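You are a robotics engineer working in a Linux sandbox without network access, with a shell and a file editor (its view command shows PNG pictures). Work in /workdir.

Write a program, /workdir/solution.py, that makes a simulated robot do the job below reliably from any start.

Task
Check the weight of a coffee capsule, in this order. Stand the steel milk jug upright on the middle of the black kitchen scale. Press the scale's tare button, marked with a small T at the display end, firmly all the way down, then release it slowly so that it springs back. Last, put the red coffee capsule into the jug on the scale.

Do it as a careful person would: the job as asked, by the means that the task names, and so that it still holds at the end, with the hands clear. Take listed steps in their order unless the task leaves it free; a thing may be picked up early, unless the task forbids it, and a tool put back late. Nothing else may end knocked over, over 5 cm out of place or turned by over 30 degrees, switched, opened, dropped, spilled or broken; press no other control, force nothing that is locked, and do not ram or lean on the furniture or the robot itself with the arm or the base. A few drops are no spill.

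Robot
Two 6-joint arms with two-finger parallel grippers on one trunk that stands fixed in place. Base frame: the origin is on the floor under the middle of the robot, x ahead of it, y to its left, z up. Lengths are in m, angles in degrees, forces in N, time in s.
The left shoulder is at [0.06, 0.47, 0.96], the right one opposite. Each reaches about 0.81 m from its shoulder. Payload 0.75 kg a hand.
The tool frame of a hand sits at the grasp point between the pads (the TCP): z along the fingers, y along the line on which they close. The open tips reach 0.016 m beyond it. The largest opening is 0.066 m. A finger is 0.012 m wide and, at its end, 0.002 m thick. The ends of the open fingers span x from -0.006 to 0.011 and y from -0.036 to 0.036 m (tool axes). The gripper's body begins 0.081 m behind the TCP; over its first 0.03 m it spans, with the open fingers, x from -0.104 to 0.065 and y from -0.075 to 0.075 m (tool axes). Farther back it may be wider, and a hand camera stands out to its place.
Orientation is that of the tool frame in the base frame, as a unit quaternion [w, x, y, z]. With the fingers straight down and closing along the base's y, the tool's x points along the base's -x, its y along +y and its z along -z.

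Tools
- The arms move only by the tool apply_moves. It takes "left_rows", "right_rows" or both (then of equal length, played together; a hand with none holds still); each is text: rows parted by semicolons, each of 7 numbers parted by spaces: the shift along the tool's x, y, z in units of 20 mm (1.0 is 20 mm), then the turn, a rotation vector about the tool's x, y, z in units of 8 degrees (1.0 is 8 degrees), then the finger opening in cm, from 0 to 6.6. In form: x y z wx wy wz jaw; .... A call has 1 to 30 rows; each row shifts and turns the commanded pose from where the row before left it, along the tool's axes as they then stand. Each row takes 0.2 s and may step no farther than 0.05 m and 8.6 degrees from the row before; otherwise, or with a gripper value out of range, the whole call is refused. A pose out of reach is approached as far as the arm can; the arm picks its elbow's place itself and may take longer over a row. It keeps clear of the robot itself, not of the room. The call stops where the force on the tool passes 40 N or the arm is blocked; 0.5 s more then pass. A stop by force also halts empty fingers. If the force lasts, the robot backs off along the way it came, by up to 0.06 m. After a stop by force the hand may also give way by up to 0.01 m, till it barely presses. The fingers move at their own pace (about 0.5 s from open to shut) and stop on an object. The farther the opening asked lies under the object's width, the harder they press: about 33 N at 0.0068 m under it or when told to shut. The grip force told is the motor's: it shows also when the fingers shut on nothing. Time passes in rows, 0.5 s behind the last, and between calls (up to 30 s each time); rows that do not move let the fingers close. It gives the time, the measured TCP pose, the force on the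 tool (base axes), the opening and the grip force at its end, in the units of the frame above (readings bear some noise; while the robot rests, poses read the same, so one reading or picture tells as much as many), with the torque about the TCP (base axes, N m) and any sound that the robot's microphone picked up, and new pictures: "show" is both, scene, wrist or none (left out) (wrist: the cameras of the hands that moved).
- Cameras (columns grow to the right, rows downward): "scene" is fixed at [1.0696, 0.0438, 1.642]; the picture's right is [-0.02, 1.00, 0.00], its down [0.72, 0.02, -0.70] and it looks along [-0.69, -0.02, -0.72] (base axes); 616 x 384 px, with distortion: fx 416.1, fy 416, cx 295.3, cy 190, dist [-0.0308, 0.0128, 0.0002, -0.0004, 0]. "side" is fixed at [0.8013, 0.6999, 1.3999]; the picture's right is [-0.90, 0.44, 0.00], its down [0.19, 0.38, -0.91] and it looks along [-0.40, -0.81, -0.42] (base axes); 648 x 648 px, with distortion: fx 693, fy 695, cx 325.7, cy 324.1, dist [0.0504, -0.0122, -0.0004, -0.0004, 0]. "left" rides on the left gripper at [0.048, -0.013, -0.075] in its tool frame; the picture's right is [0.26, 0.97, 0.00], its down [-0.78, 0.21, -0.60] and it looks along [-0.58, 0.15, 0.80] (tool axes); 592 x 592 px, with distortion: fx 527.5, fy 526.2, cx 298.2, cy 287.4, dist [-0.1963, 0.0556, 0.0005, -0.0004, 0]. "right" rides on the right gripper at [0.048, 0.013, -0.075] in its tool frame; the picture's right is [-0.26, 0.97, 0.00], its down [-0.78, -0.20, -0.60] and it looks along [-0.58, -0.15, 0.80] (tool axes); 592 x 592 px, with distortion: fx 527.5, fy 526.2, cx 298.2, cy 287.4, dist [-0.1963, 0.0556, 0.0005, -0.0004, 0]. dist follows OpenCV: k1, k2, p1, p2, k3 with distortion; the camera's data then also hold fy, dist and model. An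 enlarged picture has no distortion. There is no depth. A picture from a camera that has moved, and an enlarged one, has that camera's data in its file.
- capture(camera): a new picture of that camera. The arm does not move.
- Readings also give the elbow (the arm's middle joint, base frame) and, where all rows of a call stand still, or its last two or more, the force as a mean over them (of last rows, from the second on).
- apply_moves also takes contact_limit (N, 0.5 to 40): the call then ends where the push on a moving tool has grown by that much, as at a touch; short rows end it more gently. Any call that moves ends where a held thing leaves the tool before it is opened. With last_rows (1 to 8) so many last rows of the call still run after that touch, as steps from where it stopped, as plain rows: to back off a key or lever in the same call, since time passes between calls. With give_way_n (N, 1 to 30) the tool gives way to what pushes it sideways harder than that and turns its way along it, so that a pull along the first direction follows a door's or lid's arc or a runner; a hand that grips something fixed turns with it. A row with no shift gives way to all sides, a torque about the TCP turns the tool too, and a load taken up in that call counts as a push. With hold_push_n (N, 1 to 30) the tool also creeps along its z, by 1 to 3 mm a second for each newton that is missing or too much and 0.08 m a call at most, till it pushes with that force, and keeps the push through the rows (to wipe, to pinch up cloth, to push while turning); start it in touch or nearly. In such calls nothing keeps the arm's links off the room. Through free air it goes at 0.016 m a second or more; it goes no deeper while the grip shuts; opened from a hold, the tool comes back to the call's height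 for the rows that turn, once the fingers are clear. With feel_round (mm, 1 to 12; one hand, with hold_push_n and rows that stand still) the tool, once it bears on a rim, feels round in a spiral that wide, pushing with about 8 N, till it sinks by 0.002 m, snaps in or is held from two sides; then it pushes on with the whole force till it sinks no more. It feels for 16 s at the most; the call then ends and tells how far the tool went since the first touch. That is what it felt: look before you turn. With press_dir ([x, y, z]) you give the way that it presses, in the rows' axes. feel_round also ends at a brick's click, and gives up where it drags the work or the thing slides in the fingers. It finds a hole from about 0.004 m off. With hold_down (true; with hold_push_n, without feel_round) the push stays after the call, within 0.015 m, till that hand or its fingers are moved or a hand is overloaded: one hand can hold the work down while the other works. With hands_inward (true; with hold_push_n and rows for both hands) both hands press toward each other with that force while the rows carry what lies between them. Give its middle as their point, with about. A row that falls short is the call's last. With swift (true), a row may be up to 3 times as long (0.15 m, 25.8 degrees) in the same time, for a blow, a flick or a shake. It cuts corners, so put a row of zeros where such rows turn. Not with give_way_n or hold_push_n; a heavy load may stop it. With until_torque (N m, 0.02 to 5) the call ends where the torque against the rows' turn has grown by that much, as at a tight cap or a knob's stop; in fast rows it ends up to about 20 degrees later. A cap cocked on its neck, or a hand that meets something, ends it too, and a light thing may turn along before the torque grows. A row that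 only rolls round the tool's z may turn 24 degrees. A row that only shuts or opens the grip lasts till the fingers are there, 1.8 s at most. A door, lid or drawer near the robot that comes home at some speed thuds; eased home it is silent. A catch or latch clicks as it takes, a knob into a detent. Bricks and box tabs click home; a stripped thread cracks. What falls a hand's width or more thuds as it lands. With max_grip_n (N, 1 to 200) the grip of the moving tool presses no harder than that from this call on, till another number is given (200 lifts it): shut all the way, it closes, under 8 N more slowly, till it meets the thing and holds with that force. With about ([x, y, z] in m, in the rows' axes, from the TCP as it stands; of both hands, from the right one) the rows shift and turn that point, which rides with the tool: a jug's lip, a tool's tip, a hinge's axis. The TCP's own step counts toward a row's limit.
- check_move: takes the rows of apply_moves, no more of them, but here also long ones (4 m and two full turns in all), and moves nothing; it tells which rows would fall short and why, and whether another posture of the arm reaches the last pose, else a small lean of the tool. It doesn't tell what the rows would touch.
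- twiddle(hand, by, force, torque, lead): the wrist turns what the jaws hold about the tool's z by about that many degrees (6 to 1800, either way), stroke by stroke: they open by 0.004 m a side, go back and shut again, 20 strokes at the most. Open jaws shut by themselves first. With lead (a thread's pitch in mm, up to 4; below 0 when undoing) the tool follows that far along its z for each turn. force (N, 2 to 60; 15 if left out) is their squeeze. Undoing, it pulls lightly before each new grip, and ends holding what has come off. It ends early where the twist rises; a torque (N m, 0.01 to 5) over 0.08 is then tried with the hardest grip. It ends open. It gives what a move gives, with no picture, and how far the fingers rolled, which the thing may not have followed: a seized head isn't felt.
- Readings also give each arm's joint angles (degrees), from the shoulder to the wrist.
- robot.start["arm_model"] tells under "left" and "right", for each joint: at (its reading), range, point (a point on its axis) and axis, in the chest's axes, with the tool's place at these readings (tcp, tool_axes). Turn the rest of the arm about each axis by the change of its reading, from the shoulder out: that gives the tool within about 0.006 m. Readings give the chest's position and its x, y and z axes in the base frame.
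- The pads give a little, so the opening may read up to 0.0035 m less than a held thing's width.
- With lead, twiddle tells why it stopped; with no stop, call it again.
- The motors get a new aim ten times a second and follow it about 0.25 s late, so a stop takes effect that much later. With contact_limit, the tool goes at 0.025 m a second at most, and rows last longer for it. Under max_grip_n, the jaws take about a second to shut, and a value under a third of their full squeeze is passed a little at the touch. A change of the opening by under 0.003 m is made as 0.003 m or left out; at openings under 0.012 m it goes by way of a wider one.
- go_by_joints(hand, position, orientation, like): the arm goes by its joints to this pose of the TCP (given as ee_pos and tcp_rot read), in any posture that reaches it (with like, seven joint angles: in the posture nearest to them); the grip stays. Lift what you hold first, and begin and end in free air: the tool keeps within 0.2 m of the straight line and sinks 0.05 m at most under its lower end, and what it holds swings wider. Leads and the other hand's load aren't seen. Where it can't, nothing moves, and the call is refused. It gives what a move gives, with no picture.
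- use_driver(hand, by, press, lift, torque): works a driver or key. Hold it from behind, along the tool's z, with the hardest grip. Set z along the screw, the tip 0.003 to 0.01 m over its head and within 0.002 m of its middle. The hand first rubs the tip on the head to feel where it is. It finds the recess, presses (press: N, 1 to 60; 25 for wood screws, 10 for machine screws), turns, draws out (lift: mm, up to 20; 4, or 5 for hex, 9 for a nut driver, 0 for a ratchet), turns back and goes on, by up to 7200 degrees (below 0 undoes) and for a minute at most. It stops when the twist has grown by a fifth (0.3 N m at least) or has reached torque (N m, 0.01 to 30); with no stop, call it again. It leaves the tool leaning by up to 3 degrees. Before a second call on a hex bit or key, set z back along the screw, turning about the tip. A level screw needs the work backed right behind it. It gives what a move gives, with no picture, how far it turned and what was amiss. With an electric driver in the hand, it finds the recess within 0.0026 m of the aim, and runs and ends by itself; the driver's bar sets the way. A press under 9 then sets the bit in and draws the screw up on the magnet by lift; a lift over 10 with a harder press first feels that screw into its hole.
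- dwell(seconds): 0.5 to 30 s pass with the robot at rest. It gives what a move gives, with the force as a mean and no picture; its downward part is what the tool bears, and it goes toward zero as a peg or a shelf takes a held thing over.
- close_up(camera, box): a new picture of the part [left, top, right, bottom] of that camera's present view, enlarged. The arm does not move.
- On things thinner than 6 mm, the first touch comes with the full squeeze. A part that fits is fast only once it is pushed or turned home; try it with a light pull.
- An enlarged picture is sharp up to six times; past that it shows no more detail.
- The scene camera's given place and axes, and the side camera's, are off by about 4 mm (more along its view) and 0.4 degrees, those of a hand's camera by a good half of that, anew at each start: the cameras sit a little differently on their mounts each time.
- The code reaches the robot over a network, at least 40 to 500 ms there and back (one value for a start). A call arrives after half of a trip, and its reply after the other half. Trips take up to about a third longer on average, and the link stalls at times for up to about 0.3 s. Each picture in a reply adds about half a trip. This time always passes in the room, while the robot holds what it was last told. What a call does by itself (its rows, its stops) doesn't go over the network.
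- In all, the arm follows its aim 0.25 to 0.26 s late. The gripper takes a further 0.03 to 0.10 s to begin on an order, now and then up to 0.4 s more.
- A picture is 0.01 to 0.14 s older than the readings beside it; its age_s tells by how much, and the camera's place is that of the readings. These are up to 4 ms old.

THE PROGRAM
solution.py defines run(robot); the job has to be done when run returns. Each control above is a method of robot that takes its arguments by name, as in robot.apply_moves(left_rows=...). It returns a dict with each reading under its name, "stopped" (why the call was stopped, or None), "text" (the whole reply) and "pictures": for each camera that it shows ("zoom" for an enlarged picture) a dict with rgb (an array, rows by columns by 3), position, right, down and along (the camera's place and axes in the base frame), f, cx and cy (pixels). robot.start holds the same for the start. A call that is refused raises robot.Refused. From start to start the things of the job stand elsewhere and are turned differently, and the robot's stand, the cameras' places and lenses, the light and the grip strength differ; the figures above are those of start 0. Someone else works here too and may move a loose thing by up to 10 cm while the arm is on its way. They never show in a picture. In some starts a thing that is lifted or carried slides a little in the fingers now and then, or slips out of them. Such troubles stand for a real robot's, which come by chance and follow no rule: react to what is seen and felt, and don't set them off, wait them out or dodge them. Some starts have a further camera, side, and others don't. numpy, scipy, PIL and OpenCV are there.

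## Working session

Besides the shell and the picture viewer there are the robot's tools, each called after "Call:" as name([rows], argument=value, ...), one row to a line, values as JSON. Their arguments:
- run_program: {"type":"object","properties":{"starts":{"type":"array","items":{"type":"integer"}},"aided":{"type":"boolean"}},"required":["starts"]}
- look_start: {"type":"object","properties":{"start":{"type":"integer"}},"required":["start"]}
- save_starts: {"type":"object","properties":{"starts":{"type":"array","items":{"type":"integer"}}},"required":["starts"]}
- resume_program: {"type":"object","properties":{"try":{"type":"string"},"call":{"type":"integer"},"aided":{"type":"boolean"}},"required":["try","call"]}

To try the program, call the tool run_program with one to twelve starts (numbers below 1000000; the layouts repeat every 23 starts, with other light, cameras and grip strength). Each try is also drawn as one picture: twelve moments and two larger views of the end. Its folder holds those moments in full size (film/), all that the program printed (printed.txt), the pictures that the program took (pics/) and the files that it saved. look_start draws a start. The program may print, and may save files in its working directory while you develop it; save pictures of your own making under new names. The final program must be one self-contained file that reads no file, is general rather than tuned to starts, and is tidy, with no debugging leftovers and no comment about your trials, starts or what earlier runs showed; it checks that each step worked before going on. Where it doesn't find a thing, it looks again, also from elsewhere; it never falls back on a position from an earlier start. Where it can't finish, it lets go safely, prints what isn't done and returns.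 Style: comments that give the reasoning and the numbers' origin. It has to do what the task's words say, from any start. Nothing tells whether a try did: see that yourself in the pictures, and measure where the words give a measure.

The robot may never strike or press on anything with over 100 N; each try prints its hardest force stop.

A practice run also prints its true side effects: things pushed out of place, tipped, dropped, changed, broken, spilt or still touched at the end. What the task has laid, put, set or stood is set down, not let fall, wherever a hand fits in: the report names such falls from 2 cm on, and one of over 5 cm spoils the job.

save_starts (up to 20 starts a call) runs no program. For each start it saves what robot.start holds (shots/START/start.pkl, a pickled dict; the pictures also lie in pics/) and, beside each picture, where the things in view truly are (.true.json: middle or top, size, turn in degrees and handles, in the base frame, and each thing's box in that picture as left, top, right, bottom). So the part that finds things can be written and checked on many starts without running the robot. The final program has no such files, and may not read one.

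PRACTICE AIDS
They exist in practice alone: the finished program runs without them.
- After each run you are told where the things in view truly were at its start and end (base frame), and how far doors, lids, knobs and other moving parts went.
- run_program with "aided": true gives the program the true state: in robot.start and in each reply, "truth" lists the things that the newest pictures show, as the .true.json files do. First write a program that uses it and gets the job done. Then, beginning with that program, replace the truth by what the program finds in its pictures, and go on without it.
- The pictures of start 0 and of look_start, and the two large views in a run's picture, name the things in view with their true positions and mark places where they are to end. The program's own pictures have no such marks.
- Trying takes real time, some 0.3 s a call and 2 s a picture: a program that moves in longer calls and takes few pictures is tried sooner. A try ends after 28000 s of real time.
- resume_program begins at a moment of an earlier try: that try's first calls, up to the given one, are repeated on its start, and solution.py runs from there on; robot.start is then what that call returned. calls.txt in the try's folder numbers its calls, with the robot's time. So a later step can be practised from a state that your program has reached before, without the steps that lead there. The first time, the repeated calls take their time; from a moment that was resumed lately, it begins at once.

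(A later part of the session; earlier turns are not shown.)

```bash
cd /workdir; cat src/70_job.py
```

```text
# ---------------------------------------------------------------- the job

class Job(Planner):
    # The squeeze: all there is for the steel jug, little for the thin capsule.
    SQUEEZE = {"jug": 200, "capsule": 8}
    # What the opening reads on the jug's wall, and on the capsule's cup or flange.
    HELD_WIDTH = {"jug": (0.0012, 0.011), "capsule": (0.017, 0.040)}
    # How well a thing's place is known after it has been set down: it may have slid in the grip.
    SET_DOWN = (0.008, 0.008, 10 * DEG, 0, 0, 0)

    def __init__(self, robot):
        super().__init__(robot)
        self.tared = self.loaded = False

    def holds(self, arm, name):
        least, most = self.HELD_WIDTH[name]
        return arm.jaw == 0 and least < arm.opening < most

    def check_hold(self, arm, name):
        if not self.holds(arm, name):
            raise Trouble(f"the {name} is not in the fingers")

    def let_go(self, arm, name):
        arm.set_jaw(OPENING[name])
        self.straight(arm, self.where(arm) @ shift(z=-APPROACH))

    def grasp(self, arm, name, grasp):
        self.travel(arm, self.belief.thing(name) @ grasp @ shift(z=-APPROACH))
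        self.confirm(arm, name)
        arm.set_jaw(OPENING[name])
        self.settle(arm, self.belief.thing(name) @ grasp)
        arm.set_jaw(0, self.SQUEEZE[name])
        if not self.holds(arm, name):
            self.let_go(arm, name)
            self.belief.put(name, self.belief[name][:4], self.SET_DOWN, self.belief.found[name])
            raise Trouble(f"the fingers missed the {name}")

    def carry_level(self, arm, grasp, goal, height):
        """Takes the jug to over `goal`, upright and low. The wrist goes straight, which keeps
        it in reach, while the hand turns the way that its roll joint allows."""
        start = self.where(arm) @ np.linalg.inv(grasp)
        start = shift(*start[:2, 3], goal[Z, 3]) @ turn(Z, bearing(start[:3, X]))
        wrists = np.array([start, goal]) @ grasp @ shift(z=-HAND_LENGTH)
        waist = bearing(wrists[:, :3, 3] - SHOULDER[arm.side])
        yaw = np.diff(waist + wrap(bearing(-wrists[:, :3, X]) - waist))[0]
        count = int(max(abs(yaw) / (6 * DEG), norm(goal[:3, 3] - start[:3, 3]) / 0.02)) + 2
        path = turn(Z, np.linspace(0, yaw, count)) @ wrists[0]
        path[:, :3, 3] = np.linspace(*wrists[:, :3, 3], count)
        tools = self.lifted(arm, path @ shift(z=HAND_LENGTH), height)
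        self.follow(arm, self.belief.joints(arm.side, tools), 0.03)

    def set_down(self, arm, name, grasp, goal):
        """Brings a held thing to stand at `goal`; the fingers still hold it."""
        tool, height = goal @ grasp, SCALE_TOP * (goal[Z, 3] > self.belief.table + SCALE_TOP / 2)
        if name == "jug":
            self.carry_level(arm, grasp, goal, LIFT - height)
        else:
            self.travel(arm, self.lifted(arm, tool, LIFT))
        self.check_hold(arm, name)
        self.swing(arm, self.lifted(arm, tool, 0.015))
        # Aiming 5 mm too low makes sure of the touch; the soft arm presses with some 4 N.
        self.swing(arm, self.lifted(arm, tool, -0.005), 0.004, learn=False)
        self.belief.put(name, [*goal[:2, 3], bearing(goal[:3, X]), height], self.SET_DOWN, OUTLINE[name])
        if height:
            self.check_unmoved("scale")

    def put_into_jug(self, arm):
        opening = arm.opening + 0.008       # the pads give by up to 3.5 mm; the rest frees it
        tool = self.plan_drop(arm, opening)
        self.rise(arm)
        self.travel(arm, self.lifted(arm, tool, 0.06))
        self.check_unmoved("jug")
        self.swing(arm, self.lifted(arm, tool, 0.035))
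        self.check_hold(arm, "capsule")
        self.settle(arm, tool)
        arm.set_jaw(opening)
        self.rise(arm)

    def move(self, name):
        """Moves a thing one stage on. What has become of it, the next step's looks will tell."""
        self.park()
        self.free = FreeMap()
        for camera in self.fixed_views:
            self.map_clutter(self.fixed_view(camera))
        arm = self.plan(name)[1]
        if arm is self.worker():
            self.inspect(arm, "scale" if name == "jug" else "jug")
            if name == "capsule" and not self.jug_centred():
                return
        self.inspect(arm, name)
        cost, best_arm, grasp, goal = self.plan(name)
        if cost > self.WORST_COST:
            raise Trouble(f"neither hand has a safe way to move the {name}")
        if best_arm is not arm:
            return
        self.grasp(arm, name, grasp)
        origin = self.belief.thing(name)
        del self.belief.found[name]
        try:
            self.swing(arm, self.lifted(arm, origin @ grasp, LIFT))
            self.check_hold(arm, name)
            if goal is None:
                self.put_into_jug(arm)
            else:
                self.set_down(arm, name, grasp, goal)
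                self.let_go(arm, name)
        except Trouble:
            self.belief.found.pop(name, None)
            self.lost_at[name] = arm, self.where(arm)[:2, 3]
            if self.holds(arm, name):       # where it came from, there is room and the arm reaches
                self.swing(arm, self.lifted(arm, self.where(arm), 0.03))
                self.set_down(arm, name, grasp, origin)
                self.let_go(arm, name)
            raise

    def push_jug(self):
        """Slides a jug that stands on the scale to the middle. Tells whether it could."""
        arm = self.worker()
        tools = self.plan_push(arm) if self.belief.on_scale("jug") else None
        if tools is None:
            return False
        self.travel(arm, self.lifted(arm, tools[0], LIFT))
        self.check_unmoved("jug")
        arm.set_jaw(PUSH_OPENING)
        self.settle(arm, tools[0])
        self.straight(arm, tools[1], 0.006)
        self.belief.put("jug", [*self.pan()[:2, 3], self.belief["jug"][2], SCALE_TOP], self.SET_DOWN,
                        jug_outline)
        arm.set_jaw(WIDE_OPEN)
        self.straight(arm, tools[0])
        return True

    def jug_centred(self):
        """Within 12 mm of the pan's middle; once tared, it is left alone up to 2 cm."""
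        off = norm(self.belief.thing("jug")[:3, 3] - self.pan()[:3, 3])
        return self.belief.on_scale("jug") and off < (0.02 if self.tared else 0.012)

    def tare(self):
        arm = self.worker()
        press = self.plan_press(arm)
        self.travel(arm, self.lifted(arm, self.belief.thing("scale") @ press, LIFT))
        self.confirm(arm, "scale")
        arm.set_jaw(0)
        tool = self.belief.thing("scale") @ press
        self.settle(arm, self.lifted(arm, tool, 0.008))
        # The button goes down by 2 mm. The arm gives about 1.4 mm for each newton, so aiming
        # 15 mm under its top holds it on its stop with 9 N. The release is at 5 mm a second.
        arm.heard = ""
        self.swing(arm, self.lifted(arm, tool, -0.015), 0.002, learn=False)
        self.swing(arm, self.lifted(arm, tool, 0.008), 0.001, learn=False)
        clicked = "click" in arm.heard
        self.rise(arm)
        if not clicked:
            raise Trouble("the tare button did not click")
        if self.read_display(arm) == "weight":
            raise Trouble("the display has not gone to zero")
        self.tared = True

    def capsule_in_jug(self):
        """The jug's wall can hide the capsule from every camera. So it counts as inside
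        when the display has left zero and it is not seen lying anywhere else."""
        arm = self.worker()
        if self.read_display(arm) == "zero":
            return False
        view = self.inspect(arm, "jug")
        return not (self.see(view, "capsule", self.middle("jug")) or self.survey("capsule"))

    def step(self):
        """Does the next thing that is due. Tells whether the job is done."""
        for name in "scale", "jug":
            if name not in self.belief.found:
                self.find(name)
        if "capsule" not in self.belief.found and not self.loaded:
            self.loaded = self.tared and self.capsule_in_jug()
            if not self.loaded:
                self.find("capsule")
        if self.loaded and self.jug_centred():
            return True
        if self.belief.on_scale("jug") and not (self.tared and self.jug_centred()):
            self.inspect(self.worker(), "jug")
            self.inspect(self.worker(), "scale")
        if not self.jug_centred():
            self.tared = self.loaded        # an empty jug that is set anew is tared anew
            if not self.push_jug():
                self.move("jug")
        elif not self.tared:
            self.tare()
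        elif not self.loaded:
            self.move("capsule")
        return False

    def back_off(self):
        """Lets go of anything still held, low over the worktop, and lifts the hand clear."""
        arm = self.busy
        if arm:
            for name in self.HELD_WIDTH:
                if self.holds(arm, name):
                    low = 0.068 if name == "jug" else 0.01      # the tips' height in a grasp
                    drop = (self.where(arm) @ TIPS)[Z, 3] - self.belief.table - low
                    self.swing(arm, self.lifted(arm, self.where(arm), -drop), 0.006, learn=False)
                    self.let_go(arm, name)
            self.rise(arm)

    def not_done(self):
        standing = {"scale", "jug"} <= self.belief.found.keys() and self.jug_centred()
        steps = {"the jug is not on the middle of the scale": standing,
                 "the scale is not tared": self.tared, "the capsule is not in the jug": self.loaded}
        return [text for text, done in steps.items() if not done]

    def work(self):
        for arm in self.arms.values():
            arm.go_by_joints(self.parking(arm))
        # The job takes four to six steps; the rest is for troubles, but not one over and over.
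        troubles = []
        for _ in range(25):
            try:
                self.back_off()
                if self.step():
                    break
            except (Trouble, self.robot.Refused) as trouble:
                print(f"Trouble: {trouble}.")
                troubles.append(str(trouble))
                if troubles.count(str(trouble)) == 4:
                    break


def run(robot):
    job = Job(robot)
    job.work()
    try:
        job.back_off()
        job.park()
    except (Trouble, robot.Refused) as trouble:
        print(f"The hand could not be parked: {trouble}.")
    missing = job.not_done()
    print("Not done: " + "; ".join(missing) + "." if missing else "Done.")
```

```bash
cd /workdir; cat src/30_vision.py
```

```text
# ---------------------------------------------------------------- the things' shapes
# Measured in enlarged pictures. A thing's frame sits under its middle, on what it stands on.

SCALE_HALF, SCALE_CORNER, SCALE_TOP, SCALE_GLASS = (0.11, 0.085), 0.02, 0.018, 0.004
# The scale's x runs away from the display end. The pan is the part beyond the display.
DISPLAY, DISPLAY_HALF = (-0.0868, 0.0), (0.012, 0.030)
BUTTON, PAN = np.array([-0.0865, -0.055, 0.021]), np.array([0.018, 0.0, SCALE_TOP])
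# The jug's x runs toward its handle, a bent tube whose middle line is given as (x, z).
JUG_HEIGHT, JUG_RIM, JUG_FOOT = 0.091, 0.037, 0.039
HANDLE = np.array([(38, 80), (44, 83.5), (52, 85), (60, 82), (66, 75), (70, 60), (69, 45),
                   (63, 30)]) / 1000
HANDLE_RADIUS = 0.0042
# The capsule's flange and cup as (radius, height).
CAPSULE_FLANGE = np.array([(18.5, 0), (18.5, 1)]) / 1000
CAPSULE_CUP = np.array([(15, 1), (14.4, 6), (13.7, 11), (12.9, 16), (12, 21), (7, 26)]) / 1000


def rings(profile, count=36):
    """Points on a round body, given as (radius, height) pairs."""
    angle = np.linspace(0, 2 * np.pi, count, endpoint=False)
    return np.concatenate([np.c_[r * np.cos(angle), r * np.sin(angle), np.full(count, z)]
                           for r, z in profile])


def rounded_box(half, corner, spacing):
    """A rectangle's outline with round corners: points (x, y), counterclockwise."""
    angle = np.linspace(0, 2 * np.pi, 401)
    ray = np.c_[np.cos(angle), np.sin(angle)]
    line = np.sign(ray) * (np.array(half) - corner) + corner * ray
    run = np.r_[0, np.cumsum(norm(np.diff(line, axis=0)))]
    spots = np.arange(0, run[-1], spacing)
    return np.c_[np.interp(spots, run, line[:, X]), np.interp(spots, run, line[:, Y])]


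# An outline is a list of edges, each (cue, points, tangents, outward directions). The cue
# names what changes in a picture on crossing the edge outward; see View.edge_strength.

def loop_edge(cue, line, height):
    points = np.c_[line, np.full(len(line), height)]
    tangents = np.roll(points, -1, axis=0) - np.roll(points, 1, axis=0)
    return cue, points, tangents, np.cross(tangents, [0, 0, 1])


def scale_outline(eye):
    body = loop_edge("to wood", rounded_box(SCALE_HALF, SCALE_CORNER, 0.006), SCALE_TOP)
    # On the near side the glass shows its edge, so the outline runs along its underside.
    body[1][((eye - body[1]) * body[3]).sum(axis=1) > 0, Z] -= SCALE_GLASS
    return [body, loop_edge("to dark", rounded_box(DISPLAY_HALF, 1e-4, 0.004) + DISPLAY, SCALE_TOP)]


def jug_outline(eye):
    """The steel outside mirrors the table and hardly shows. The mouth and the top of the
    handle mirror the room and show no colour."""
    angle = np.linspace(-np.pi, np.pi, 90, endpoint=False)
    radius = JUG_RIM + 0.0093 * np.exp(-(wrap(angle - np.pi) / (17.5 * DEG)) ** 2)   # the spout
    edges = [loop_edge("rim", radius[:, None] * np.c_[np.cos(angle), np.sin(angle)], JUG_HEIGHT)]
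    x = np.linspace(0.044, 0.063, 7)
    middle = np.c_[x, 0 * x, np.interp(x, *HANDLE[:5].T)]
    tangents = np.gradient(middle, axis=0)
    across = np.cross(tangents, eye - middle)
    across /= norm(across)[:, None]
    return edges + [("handle", middle + out * HANDLE_RADIUS, tangents, out)
                    for out in (across, -across)]


def capsule_outline(eye, attitude=np.eye(4)):
    """The parts of the flange's and the cup's outlines that the other does not cover."""
    sight = -eye / norm(eye)
    right = np.cross(sight, [0.01, 0, 1])
    axes = np.array([right, np.cross(sight, right)]) / norm(right)
    hulls = []
    for profile in CAPSULE_FLANGE, CAPSULE_CUP:
        points = place(attitude, rings(profile))
        seen = np.float32(1000 * (points - eye) @ axes.T / ((points - eye) @ sight)[:, None])
        order = cv2.convexHull(seen, returnPoints=False).ravel()
        hulls.append((points[order], seen[order]))
    edges = []
    for (points, seen), (_, other) in zip(hulls, hulls[::-1]):
        free = [cv2.pointPolygonTest(other, tuple(spot), False) < 0 for spot in seen]
        tangents = np.roll(points, -1, axis=0) - np.roll(points, 1, axis=0)
        edges.append(("from red", points[free], tangents[free], (points - points.mean(0))[free]))
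    return edges


def lying_capsule_outline(eye):
    """On the edges of flange and cup, the axis dips by 17.6 degrees toward x and the cup's
    middle is 13.8 mm up."""
    return capsule_outline(eye, shift(z=0.0138) @ turn(Y, 107.6 * DEG) @ shift(z=-0.013))


def upturned_capsule_outline(eye):
    return capsule_outline(eye, shift(z=CAPSULE_CUP[-1, 1]) @ turn(Y, np.pi))


def fingers_outline(opening):
    """Each finger's two edges and its tip, as the hand's camera sees them."""
    edges = []
    for side in 1, -1:
        corners = finger_corners(opening, side, np.linspace(0.003, 0.035, 12))
        tip = finger_corners(opening, side, 0.0)
        for line, out in ((corners[3], (1, 0, 0)), (corners[0], (0, -side, 0)),
                          (np.linspace(tip[0], tip[2], 6)[1:-1], (0, -side, 0.3))):
            edges.append(("finger", line, np.gradient(line, axis=0), np.tile(out, (len(line), 1))))
    return edges


OUTLINE = {"scale": scale_outline, "jug": jug_outline, "capsule": capsule_outline}
OUTLINE_HEIGHT = {"scale": SCALE_TOP, "jug": JUG_HEIGHT, "capsule": 0.012}


# ---------------------------------------------------------------- pictures

def sample(image, spots):
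    return cv2.remap(image, np.float32(spots), None, cv2.INTER_LINEAR)


class View:
    """A picture, freed of distortion, in three measures that the light hardly changes."""

    PAD = 40                                # pixels, for the corners that straightening moves out

    def __init__(self, camera, picture):
        self.camera = camera
        axes = np.c_[picture["right"], picture["down"], picture["along"]]
        self.pose = pose_of(picture["position"], Rotation.from_matrix(axes))
        rgb = np.float32(picture["rgb"])
        f, cx, cy = picture["f"], picture["cx"], picture["cy"]
        pad = self.PAD
        self.focal, self.centre = f, np.array([cx + pad, cy + pad])
        maps = cv2.initUndistortRectifyMap(
            np.array([[f, 0, cx], [0, picture.get("fy", f), cy], [0, 0, 1]]),
            np.array(picture.get("dist", [0] * 5), float), None,
            np.array([[f, 0, cx + pad], [0, f, cy + pad], [0, 0, 1]]),
            (rgb.shape[1] + 2 * pad, rgb.shape[0] + 2 * pad), cv2.CV_32FC2)[0]
        self.visible = cv2.erode(sample(np.ones(rgb.shape[:2], np.float32), maps), np.ones((7, 7)))
        self.rgb = cv2.GaussianBlur(sample(rgb, maps), (0, 0), 0.8)
        red, green, blue = np.moveaxis(self.rgb, -1, 0)
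        # Measures for edges are linear in the colours, so that blur does not move an edge, and
        # are scaled by the brightest spot near by. The 60 keeps dark grain from counting.
        near = cv2.GaussianBlur(cv2.dilate(red + green, np.ones((11, 11))), (0, 0), 2) + 60
        self.yellow = 1.3 * (red - blue) / near
        self.unred = 1.5 * (green - 0.3 * red) / near
        self.light = 0.6 * (red + green + blue) / near
        # Thin bright lines, as a steel edge draws on any ground. Wood has little blue.
        line = cv2.morphologyEx(blue, cv2.MORPH_TOPHAT, np.ones((7, 7)))
        self.glint = line / (cv2.blur(blue, (15, 15)) + 60)
        # Wood comes to about 0.45 in `wood` and grey things to 0.1; the capsule comes to 0.5
        # in `red` and wood to 0.1.
        self.wood = (red - blue) / (red + blue + 60)
        self.red = (red - green) / (red + green + 60)
        wooden = green[self.wood > 0.3]
        level = np.median(wooden) if wooden.size else 255
        self.white, self.shade = np.float32(blue > 0.9 * level), green / level

    def project(self, points):
        """Pixels of points in the camera's frame; those behind it land far outside."""
        return self.focal * points[..., :2] / np.maximum(points[..., 2:], 1e-4) + self.centre

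    def cover(self, points, margin):
        """A mask of what a convex body, given in the camera's frame, covers."""
        mask = np.zeros_like(self.visible)
        if points[:, Z].max() > 0.01:
            hull = cv2.convexHull(np.int32(self.project(points[points[:, Z] > 0.01])))
            cv2.fillConvexPoly(mask, hull, 1)
            cv2.polylines(mask, [hull], True, 1, 2 * margin)
        return mask

    def hide(self, points, margin):
        self.visible = self.visible * (1 - self.cover(points, margin))

    def edge_strength(self, cue, lines):
        """The step over two pixels along lines of pixels that cross an edge outward."""
        def step(image):
            values = sample(image, lines)
            return values[:, 2:] - values[:, :-2]
        # Steel shows by its lack of colour, or less surely by its brightness. A finger's faces
        # differ too little in `shade` to be taken for its outline.
        return {"to wood": lambda: step(self.yellow),
                "to dark": lambda: -step(self.light),
                "from red": lambda: step(self.unred),
                "finger": lambda: 0.3 * step(self.shade),
                "handle": lambda: np.maximum(step(self.yellow), -0.4 * step(self.light)),
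                "rim": lambda: np.maximum(step(self.yellow), 0.4 * np.maximum(
                    abs(step(self.light)), sample(self.glint, lines)[:, 1:-1]))}[cue]()

    def find_edges(self, pose, edges, reach):
        """Looks for an outline up to `reach` pixels from where `pose` puts it. Gives, for the
        points found: the point, the edge's normal and its pixel; and the number in view."""
        found, in_view = [], 0
        offsets = np.arange(-reach - 1, reach + 2)
        for cue, points, tangents, outward in edges:
            if len(points) == 0:
                continue
            spots = self.project(place(pose, points))
            along, out = (self.project(place(pose, points + 1e-3 * d)) - spots
                          for d in (tangents, outward))
            normals = along[:, ::-1] * (1, -1) / (norm(along)[:, None] + 1e-12)
            normals *= np.sign((normals * out).sum(axis=1))[:, None]
            lines = spots[:, None] + offsets[:, None] * normals[:, None]
            seen = sample(self.visible, lines).min(axis=1) > 0.5
            strength = self.edge_strength(cue, lines)
            # Of two edges alike, the nearer is taken; a parabola places it between pixels.
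            weighted = strength * (1 - 0.4 * abs(offsets[1:-1]) / reach)
            best = np.clip(weighted.argmax(axis=1), 1, 2 * reach - 1)
            a, b, c = (strength[np.arange(len(best)), best + k] for k in (-1, 0, 1))
            offset = best - reach + np.clip((a - c) / np.minimum(2 * (a + c) - 4 * b, -1e-6), -1, 1)
            good = seen & (b > 0.04)        # wood grain and picture noise stay under this
            found.append((points[good], normals[good], (spots + offset[:, None] * normals)[good]))
            in_view += seen.sum()
        return *(np.concatenate(part) for part in zip(*found)), in_view

    def fit(self, outline, guess, spread, start, reach):
        """Fits a thing's pose in the camera's frame to its outline. The fit begins at `start`
        and is drawn toward `guess` as far as the covariance `spread` says. Gives the step from
        the guess, the picture's information about it, the share of the outline in view that
        fits, and the share that is in view."""
        step, prior = step_between(guess, start), np.linalg.inv(spread)
        millimetre = self.focal * 0.001 / norm(start[:3, 3])       # in pixels
        tolerance = max(1.0, 0.5 * millimetre)
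        for width in np.geomspace(max(reach * 1000 * millimetre, 3), 2 * tolerance + 1, 4):
            pose = guess @ from_step(step)
            edges = outline(np.linalg.inv(pose)[:3, 3])
            points, normals, pixels, in_view = self.find_edges(pose, edges, round(width))
            if len(points) < 8:
                return step, np.zeros((6, 6)), 0.0, 0.0

            def misses(step):
                seen = self.project(place(guess @ from_step(step), points))
                return ((seen - pixels) * normals).sum(axis=1)

            for scale in np.geomspace(max(width / 2, tolerance), max(width / 5, tolerance), 4):
                miss = misses(step)
                slopes = np.array([misses(step + 1e-6 * d) - miss for d in np.eye(6)]).T / 1e-6
                # Outliers fade out. Neighbours err alike, so four count as one.
                weights = 1 / (1 + (miss / scale) ** 2) ** 2 / (4 * scale ** 2)
                information = slopes.T @ (weights[:, None] * slopes)
                step = step - np.linalg.solve(information + prior,
                                              slopes.T @ (weights * miss) + prior @ step)
        support = (abs(misses(step)) < tolerance).sum() / in_view
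        return step, information, support, in_view / sum(len(edge[1]) for edge in edges)

    def search(self, name, camera, centre, span):
        """Seeks a thing in a bird's-eye map of the plane of its outline, `span` metres to each
        side of `centre`. Gives the map's points, their scores and the best yaw at each."""
        # The map's cells are as coarse as the thing allows; its rim holds a whole outline.
        cell, rim = {"scale": (0.004, 37), "jug": (0.0025, 28), "capsule": (0.003, 10)}[name]
        size, inner = 2 * round(span / cell) + 1, np.s_[rim:-rim, rim:-rim]
        axis = (np.arange(size + 2 * rim) - size // 2 - rim) * cell
        grid = np.stack(np.broadcast_arrays(axis, axis[:, None], 0.0), axis=-1) + centre
        pixels = self.project(place(np.linalg.inv(camera), grid))
        seen = cv2.erode(sample(self.visible, pixels), np.ones((5, 5)))
        if name == "capsule":
            redness = np.clip(sample(self.red, pixels) / 0.15 - 1.3, 0, 1) * seen
            scores = cv2.GaussianBlur(redness, (0, 0), 4)[inner] - 0.15     # knots in wood stay under
            return grid[inner], scores, np.zeros((size, size))

        def slope(image):
            # Slopes are capped, so that a long faint edge outweighs a short strong one.
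            both = np.array(np.gradient(cv2.GaussianBlur(sample(image, pixels), (0, 0), 1.1)))
            return both[::-1] * seen / np.maximum(np.hypot(*both), 0.04)

        to_wood, to_dark = slope(self.wood), -slope(self.light)
        glint = sample(cv2.dilate(self.glint, np.ones((3, 3))), pixels)
        glint = np.minimum(cv2.GaussianBlur(glint, (0, 0), 0.7) / 0.25, 1) * seen
        yaws = np.arange(0, 360, 5 if name == "scale" else 10) * DEG
        scores = np.zeros((len(yaws), size, size), np.float32)
        for cue, points, _, outward in OUTLINE[name](np.array([0, 0, 1.0])):
            cells = np.int32(np.round(place(turn(Z, yaws), points[::2]) / cell)) + rim
            outs = place(turn(Z, yaws), (outward / norm(outward)[:, None])[::2]).tolist()
            for score, spots, directions in zip(scores, cells, outs):
                for (column, row, _), (x, y, _) in zip(spots, directions):
                    at = np.s_[row:row + size, column:column + size]
                    wood, dark = (x * field[X][at] + y * field[Y][at] for field in (to_wood, to_dark))
                    if cue == "rim":
                        score += np.maximum(np.maximum(wood, 0.6 * abs(dark)), glint[at])
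                    elif cue == "handle":
                        score += np.maximum(wood, 0.8 * dark)
                    else:
                        score += dark if cue == "to dark" else wood
        best = scores.max(axis=0)
        if name == "jug":                   # unlike a saucer or a cup, it is not white inside
            best *= cv2.blur(sample(self.white, pixels), (21, 21))[inner] < 0.6
        return grid[inner], best, yaws[scores.argmax(axis=0)]

    def read_display(self, scale):
        """What a scale at this pose shows: "zero", "weight", or None if it can't be read."""
        cell = 0.0003
        right, up = np.meshgrid(np.arange(-0.027, 0.027, cell), np.arange(0.0105, -0.0105, -cell))
        pixels = self.project(place(scale, np.stack(np.broadcast_arrays(
            DISPLAY[X] + up, DISPLAY[Y] - right, SCALE_TOP), axis=-1)))
        if sample(self.visible, pixels).min() < 0.5:
            return None
        # Closing over 4 mm takes the strokes out and leaves the ground with its glare.
        face = sample(self.rgb[..., 1], pixels)
        ground = cv2.morphologyEx(face, cv2.MORPH_CLOSE, np.ones((15, 15)))
        depth = 1 - face / (ground + 1)
        ink = np.uint8(depth > max(0.5 * np.percentile(depth, 98), 0.1))
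        boxes = sorted((left, top, width, height) for left, top, width, height, _
                       in cv2.connectedComponentsWithStats(ink)[2][1:] if height * cell > 0.007)
        # The text is a number and "g", set in the middle: else glare has wiped out a part.
        if len(boxes) < 2 or abs(right[0, (boxes[0][0] + boxes[-1][0] + boxes[-1][2]) // 2]) > 0.003:
            return None
        left, top, width, height = boxes[0]
        hollow = not ink[top + height // 3:top + 2 * height // 3, left + width // 2].any()
        return "zero" if len(boxes) == 2 and hollow else "weight"
```

```bash
cd /workdir; cat src/40_belief.py src/50_station.py
```

```text
# ---------------------------------------------------------------- what is where

class Belief:
    """A Kalman filter over the things' places and over what is wrong with the readings.

    The hands lie degrees off their readings, but mostly by a steady error in each joint. So
    every sighting corrects those errors along with the thing's place, and a hand's own last
    look decides where it stands against the thing that it is about to touch."""

    # Joint errors and a shift of the arm: these give the "2 to 6 degrees" of the robot's data.
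    ARM = np.r_[np.array([0.8, 0.8, 0.8, 2.2, 2.2, 2.2]) * DEG, [0.002] * 3]
    # How much of that changes with posture, between two looks.
    DRIFT = np.r_[np.array([0.04, 0.06, 0.06, 0.15, 0.15, 0.15]) * DEG, [0.0004] * 3]
    FIXED_CAMERA = np.r_[0.004, 0.004, 0.008, [0.4 * DEG] * 3]     # from the robot's data
    HAND_CAMERA = 0.65 * FIXED_CAMERA
    # What one sighting errs by, however sharp the picture: the shapes are not exact.
    SIGHTING = np.r_[[0.0006] * 3, 0.8 * DEG, 0.8 * DEG, 0.3 * DEG]
    # A thing's place is x, y, yaw, its foot's height over the table, and two tilts. When first
    # found, it rests flat, or after a fall perhaps askew on the edge of something 2 cm high.
    FLAT = np.r_[0.03, 0.03, 20 * DEG, 0, 0, 0]
    ASKEW = np.r_[0.03, 0.03, 20 * DEG, 0.008, 10 * DEG, 10 * DEG]

    def __init__(self):
        # The worktop is first taken to lie 6 cm under the shoulders, give or take 2 cm.
        spreads = {"table": [0.02], "scale": self.FLAT, "jug": self.FLAT, "capsule": self.FLAT,
                   "scene camera": self.FIXED_CAMERA, "side camera": self.FIXED_CAMERA}
        for side in SHOULDER:
            spreads.update({side: self.ARM, f"{side} camera": self.HAND_CAMERA})
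        ends = np.cumsum([len(spread) for spread in spreads.values()])
        self.part = {name: np.arange(end - len(spreads[name]), end)
                     for name, end in zip(spreads, ends)}
        self.cover = np.diag(np.concatenate(list(spreads.values())) ** 2)
        self.state = np.zeros(ends[-1])
        self.state[self.part["table"]] = SHOULDER["left"][Z] - 0.06
        self.found = {}                     # the things found, each with its outline as it rests

    def __getitem__(self, name):
        return self.state[self.part[name]]

    @property
    def table(self):
        return self["table"][0]

    def thing(self, name):
        x, y, yaw, height, *tilt = self[name]
        return shift(x, y, self.table + height) @ turn(X, tilt[X]) @ turn(Y, tilt[Y]) @ turn(Z, yaw)

    def on_scale(self, name):
        """Whether a thing rests flat on the scale."""
        return abs(self[name][3] - SCALE_TOP) < 0.005 and norm(self[name][4:]) < 5 * DEG

    def tool(self, side, joints):
        """Where the tool truly is at these readings."""
        return shift(*self[side][6:]) @ forward(side, joints + self[side][:6])

    def joints(self, side, tool):
        """The readings at which the tool is truly at this pose."""
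        return inverse(side, shift(*-self[side][6:]) @ tool) - self[side][:6]

    def camera(self, view):
        pose = view.pose
        if view.camera in SHOULDER:
            pose = self.tool(view.camera, inverse(view.camera, view.tool)) @ view.mount
        return pose @ from_step(self[f"{view.camera} camera"])

    def in_view(self, view, name):
        """A thing's pose in a camera's frame."""
        return np.linalg.inv(self.camera(view)) @ self.thing(name)

    def drift(self, side):
        self.cover[self.part[side], self.part[side]] += self.DRIFT ** 2

    def put(self, name, spot, spread, outline):
        """Forgets a thing's place and takes this (x, y, yaw, height) for it."""
        part = self.part[name]
        self.state[part], self.found[name] = [*spot, 0, 0], outline
        self.cover[part, :] = self.cover[:, part] = 0
        self.cover[part, part] = np.square(spread)

    def expect(self, pose_now):
        """A pose that depends on the state, its slopes by the state, and its covariance."""
        state, pose, slopes = self.state, pose_now(), []
        for nudge in 1e-6 * np.eye(len(state)):
            self.state = state + nudge
            slopes.append(step_between(pose, pose_now()) / 1e-6)
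        self.state, slopes = state, np.array(slopes).T
        return pose, slopes, slopes @ self.cover @ slopes.T

    def correct(self, slopes, spread, step, information):
        """The Kalman update, in a form that lets a picture tell nothing about some direction."""
        link = self.cover @ slopes.T
        self.state = self.state + link @ np.linalg.solve(spread, step)
        self.cover -= link @ np.linalg.solve(information @ spread + np.eye(6), information) @ link.T
        self.cover = (self.cover + self.cover.T) / 2

    def see_fingers(self, view, opening):
        """Finds how a hand's camera sits against its fingers. Tells whether they showed."""
        guess, slopes, spread = self.expect(lambda: np.linalg.inv(
            view.mount @ from_step(self[f"{view.camera} camera"])))
        spread += np.diag(self.SIGHTING / 10) ** 2
        # The fingers are so near that they may show 40 pixels off: too far for a single fit.
        starts = shift(*np.reshape(np.meshgrid(*np.outer((4, 4, 6), (-1, 0, 1)) / 1000), (3, -1)))
        step, information, support, _ = max(
            (view.fit(lambda eye: fingers_outline(opening), guess, spread, start @ guess, 0.003)
             for start in starts), key=lambda fit: fit[2])
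        if support > 0.75:                  # a wrong match gets one finger right, so about 0.5
            self.correct(slopes, spread, step, information)
        return support > 0.75

    def sighting(self, view, name, start=None, reach=0.008, least_share=0.45):
        """Fits a thing's outline near its believed place. Gives the share of the outline that
        fits (0 if too little shows or the pose is implausible), the pose and the update."""
        guess, slopes, spread = self.expect(lambda: self.in_view(view, name))
        spread += np.diag(self.SIGHTING) ** 2
        step, information, support, share = view.fit(self.found[name], guess, spread,
                                                     guess if start is None else start, reach)
        # 25 is passed by chance once in 3000 times, with six degrees of freedom.
        if share < least_share or step @ np.linalg.solve(spread, step) > 25:
            support = 0.0
        found = guess @ from_step(step)
        if name == "jug":                   # unlike a saucer or a cup, it is not white inside
            inside = view.project(place(found, rings([(0.85 * JUG_RIM, JUG_HEIGHT)])))
            support *= sample(view.white, inside[None]).mean() < 0.6
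        return support, found, (slopes, spread, step, information)

    def candidates(self, view, name, centre, span, count):
        """The likeliest places of a thing within `span` of `centre`, on the table or on the
        scale, each as (x, y, yaw, height)."""
        camera, layers = self.camera(view), []
        for height in 0.0, SCALE_TOP:
            plane = np.r_[centre[:2], self.table + height + OUTLINE_HEIGHT[name]]
            grid, scores, yaws = view.search(name, camera, plane, span)
            # Seen flatter than 25 degrees, any round thing might pass for it.
            eye = camera[:3, 3] - grid
            scores = scores * (eye[..., Z] > np.sin(25 * DEG) * norm(eye))
            on_scale = np.zeros(scores.shape, bool)
            if name != "scale" and "scale" in self.found:
                local = place(np.linalg.inv(self.thing("scale")), grid)
                on_scale = np.all(abs(local[..., :2]) < SCALE_HALF, axis=-1)
            layers.append((scores * (on_scale == (height > 0)), yaws))
            if not on_scale.any():
                break
        scores, yaws = np.swapaxes(layers, 0, 1)
        spots = []
        while len(spots) < count and scores.max() > 0:
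            level, row, column = np.unravel_index(scores.argmax(), scores.shape)
            spots.append(np.r_[grid[row, column, :2], yaws[level, row, column], level * SCALE_TOP])
            scores[:, norm(grid - grid[row, column]) < 0.03] = 0
        return spots

    def guesses(self, name, spot):
        """The other ways that a thing may rest at a spot: turned otherwise, or fallen. Each
        has a handicap, since a fit with more freedom matches more by chance."""
        askew = np.r_[spot[:3], SCALE_TOP / 2]
        if name == "jug":
            yield 0.12, askew, self.ASKEW, jug_outline
            for yaw in np.arange(15, 360, 15) * DEG:
                yield 0.0, spot + (0, 0, yaw, 0), self.FLAT, jug_outline
                yield 0.12, askew + (0, 0, yaw, 0), self.ASKEW, jug_outline
        if name == "capsule":
            yield 0.12, askew, self.ASKEW, capsule_outline
            yield 0.05, spot, self.FLAT, upturned_capsule_outline
            for yaw in np.arange(0, 360, 45) * DEG:
                yield 0.05, spot + (0, 0, yaw, 0), self.FLAT, lying_capsule_outline
                yield 0.15, askew + (0, 0, yaw, 0), self.ASKEW, lying_capsule_outline

    def seek(self, view, name, centre, span):
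        """The best fit of a thing within `span` of `centre`, wherever it was believed to be:
        its score, the pose, the update, and the arguments of `put` that these go with."""
        def attempt(handicap, *guess):
            trial = copy.deepcopy(self)
            trial.put(name, *guess)
            support, found, update = trial.sighting(view, name)
            return support - handicap, found, update, guess

        fits = [attempt(0.0, spot, self.FLAT, OUTLINE[name])
                for spot in self.candidates(view, name, centre, span, 4)]
        best = max(fits, key=lambda fit: fit[0], default=[0.0] * 4)
        if 0.22 < best[0] < 0.85:           # neither hopeless nor beyond doubt
            fits += [attempt(*guess) for guess in self.guesses(name, best[3][0])]
        return max(fits + [best], key=lambda fit: fit[0])

    def see(self, view, name, centre, span):
        """Seeks a thing within `span` of the point `centre` and takes in what the picture
        tells. Gives "there", "moved", or None if it is not found.
        True outlines fit by 0.6 to 0.95, chance ones by under 0.5."""
        known, kept = name in self.found, 0.0
        if known:
            kept, _, same = self.sighting(view, name, least_share=0.25)
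        support, found, update, guess = self.seek(view, name, centre, span) if kept < 0.65 else [0] * 4
        if known and support > kept:
            # The thing may only seem out of place because the camera is not where it is read.
            again, _, better = self.sighting(view, name, found, 0.002)
            if again > kept:
                kept, same = again, better
        if kept > max(support - 0.1, 0.55):
            self.correct(*same)
            return "there"
        if support < 0.55:
            return None
        self.put(name, *guess)
        self.correct(*update)
        return "moved"


# ---------------------------------------------------------------- keeping clear

def hand_points(opening):
    """Points on the hand's surface, in tool axes: fingers, the bar that they slide on, the
    housings that stand out to either side of it, and the wrist."""
    back = np.r_[np.arange(0, 0.033, 0.004), 0.05, 0.07]
    fingers = [finger_corners(opening, side, back).reshape(-1, 3) for side in (1, -1)]
    body = [(x, y, z) for x in (-0.035, 0, 0.035) for y in np.linspace(-0.075, 0.075, 7)
            for z in (-0.081, -0.111)]
    body += [(x, y, z) for y in (-0.024, 0.024) for x, z in (
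        (0.056, -0.069), (0.068, -0.085), (-0.07, -0.083), (-0.104, -0.096), (-0.104, -0.12),
        (0.04, -0.15), (-0.04, -0.15), (0.04, -0.2), (-0.04, -0.2))]
    return np.concatenate(fingers + [body])


def box_gap(points, middle, half):
    """Distance from a box; below 0 inside it."""
    over = abs(points - middle) - half
    return norm(np.maximum(over, 0)) + np.minimum(over.max(axis=-1), 0)


def drum_gap(points, radius, height):
    """Distance from an upright cylinder on the origin; below 0 inside it."""
    return box_gap(np.stack([norm(points[..., :2]), points[..., Z]], axis=-1), 0, (radius, height))


def thing_gap(name, points):
    """Distance from a thing, for points in its own frame."""
    if name == "scale":
        return box_gap(points, 0, (*SCALE_HALF, BUTTON[Z]))
    if name == "capsule":
        return drum_gap(points, CAPSULE_CUP[0, 0], CAPSULE_CUP[-1, 1])
    return np.minimum(drum_gap(points, JUG_FOOT, JUG_HEIGHT),       # with handle and spout
                      box_gap(points, (0.013, 0, 0.06), (0.061, HANDLE_RADIUS, 0.03)))


class FreeMap:
    """Where the worktop has been seen to be bare. All else counts as low clutter."""

    CLUTTER_HEIGHT = 0.022                  # a saucer's
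    CELL, CORNER, SIZE = 0.003, np.array([0.1, -0.75]), (270, 500)      # all that the arms reach

    def __init__(self):
        self.cells = np.moveaxis(np.indices(self.SIZE), 0, -1) * self.CELL + self.CORNER
        self.bare = np.zeros(self.SIZE, np.uint8)
        self.room = np.zeros(self.SIZE)     # how far each cell is from one that is not bare

    def mark(self, bare):
        self.bare |= bare
        self.room = self.CELL * cv2.distanceTransform(self.bare, cv2.DIST_L2, 5)

    def add(self, view, wood, camera, table):
        """A cell is bare if the sight lines through the space over it all end on `wood`."""
        bare = np.ones(self.SIZE, np.uint8)
        for height in table + np.linspace(0, self.CLUTTER_HEIGHT, 3):
            points = place(np.linalg.inv(camera), np.insert(self.cells, Z, height, axis=-1))
            bare &= sample(view.visible * wood, view.project(points)) > 0.5
        # Each view is trimmed by what it may be off, or two together could wipe out a thin spoon.
        doubt = 0.003 if view.camera in SHOULDER else 0.009
        self.mark(self.CELL * cv2.distanceTransform(bare, cv2.DIST_L2, 5) > doubt)

    def gap(self, points, table):
        cells = np.clip(np.round((points[..., :2] - self.CORNER) / self.CELL), 0,
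                        np.subtract(self.SIZE, 1)).astype(int)
        return np.maximum(self.room[cells[..., X], cells[..., Y]],
                          points[..., Z] - table - self.CLUTTER_HEIGHT)


# ---------------------------------------------------------------- moving among the things

class Mover:
    """Moves the hands to true poses, as the belief has them."""

    # Hands travel this high over the table, so that a held capsule passes 2 cm over the jug.
    TRAVEL_HEIGHT = SCALE_TOP + JUG_HEIGHT + 0.045

    def __init__(self, robot):
        self.robot, self.belief, self.free = robot, Belief(), FreeMap()
        self.arms = {side: Arm(robot, side) for side in SHOULDER}
        self.busy = None                    # the arm that is out of its parking place

    def where(self, arm):
        return self.belief.tool(arm.side, arm.joints)

    def gap(self, points, ignore=()):
        """How far these points are from clutter and from the things known."""
        gaps = [thing_gap(name, place(np.linalg.inv(self.belief.thing(name)), points))
                for name in self.belief.found if name not in ignore]
        if "clutter" not in ignore:
            gaps.append(self.free.gap(points, self.belief.table))
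        return np.min(gaps, axis=0)

    def clearance(self, arm, tools, opening, ignore=()):
        """The least gap of a hand at these poses, and of its forearm, a rod 7 cm thick."""
        waist, rise, bend = np.moveaxis(inverse(arm.side, tools)[..., :3], -1, 0)
        elbow = (shift(*SHOULDER[arm.side]) @ turn(Z, waist) @ turn(Y, -rise) @ shift(UPPER_ARM)
                 @ turn(Y, bend))
        forearm = place(elbow, np.outer(np.linspace(0, FOREARM, 7), (1, 0, 0)))
        return np.minimum(self.gap(place(tools, hand_points(opening)), ignore).min(axis=-1),
                          self.gap(forearm, ignore).min(axis=-1) - 0.035)

    def height(self, tools, opening):
        """How high the lowest point of a hand is over the table."""
        return place(tools, hand_points(opening))[..., Z].min(axis=-1) - self.belief.table

    # Up and down is done by the shoulder alone. That works at any reach, where going straight
    # up would run out of arm, and the other joints' friction keeps them where they are.

    def lifted(self, arm, tools, height):
        joints = self.belief.joints(arm.side, tools)
        joints[..., RISE] += height / norm((tools @ TIPS)[..., :2, 3] - SHOULDER[arm.side][:2])
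        return self.belief.tool(arm.side, joints)

    def raised(self, arm, joints):
        """These joint angles with the upper arm raised till the hand is at travel height."""
        options = joints + np.outer(np.arange(0, 50) * DEG, np.eye(6)[RISE])
        heights = self.height(self.belief.tool(arm.side, options), arm.jaw)
        return options[np.argmax(heights > self.TRAVEL_HEIGHT)]

    def follow(self, arm, path, pace, learn=True):
        path = np.array(path)
        if leeway(path).min() < min(-3 * DEG, leeway(arm.joints) - DEG):
            raise Trouble(f"the {arm.side} arm cannot reach that far")
        if self.busy is not arm:
            self.park()
            self.busy = arm
        for _ in range(3):
            stopped = arm.follow(path, pace, learn)
            if not stopped:
                return
            # With the elbow nearly straight, the joints' friction alone can read as 40 N.
            if "force" not in stopped or arm.joints[BEND] > 40 * DEG:
                break
            path = path[norm(path - arm.joints).argmin():]
        raise Trouble(f"the {arm.side} arm {stopped}")

    def swing(self, arm, tool, pace=0.012, learn=True):
        """A short move with each joint turning evenly. Nothing is to be learnt about friction
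        from a move that ends against something."""
        self.follow(arm, [self.belief.joints(arm.side, tool)], pace, learn)

    def rise(self, arm):
        self.follow(arm, [self.raised(arm, arm.joints)], 0.025)

    def travel(self, arm, tool):
        """Takes a hand to a pose: directly if that way is clear, else over the top."""
        goal = self.belief.joints(arm.side, tool)
        way = self.belief.tool(arm.side, np.linspace(arm.joints, goal, 20))
        gaps = np.minimum(self.clearance(arm, way, arm.jaw), self.height(way, arm.jaw))
        if gaps.min() > min(0.05, gaps[0] - 0.002, gaps[-1] - 0.002):
            self.follow(arm, [goal], 0.035)
        else:
            count = int(abs(goal - arm.joints).max() / (15 * DEG)) + 3
            top = [self.raised(arm, joints) for joints in np.linspace(arm.joints, goal, count)]
            self.follow(arm, top + [goal], 0.04)

    def straight(self, arm, tool, pace=0.012):
        """Moves the fingertips on a straight line, at `pace` metres a row."""
        start, end = self.where(arm) @ TIPS, tool @ TIPS
        step = step_between(start, end)
        count = int(max(norm(step[:3]) / pace, norm(step[3:]) / (5 * DEG))) + 1
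        poses = np.array([start @ from_step(step * (k + 1) / count) for k in range(count)])
        self.follow(arm, self.belief.joints(arm.side, poses @ np.linalg.inv(TIPS)), 0.04)

    def settle(self, arm, tool):
        """Goes straight to a pose and corrects what friction leaves, to 2 mm if it can."""
        learnt = arm.lead_range.copy()
        for _ in range(4):
            self.straight(arm, tool)
            miss = norm((tool @ TIPS - self.where(arm) @ TIPS)[:3, 3])
            if not 0.002 < miss < 0.014:    # friction and load leave about a centimetre at most
                break
        if miss > 0.007:
            arm.lead_range = learnt
            raise Trouble(f"something holds the {arm.side} hand back")

    def parking(self, arm):
        """Ahead of its shoulder and high, where a hand is out of the way and out of sight."""
        return hand_at(SHOULDER[arm.side] + (0.24, 0, 0.19), 0, 0)

    def park(self):
        if self.busy:
            self.travel(self.busy, self.parking(self.busy))
            self.busy = None
```

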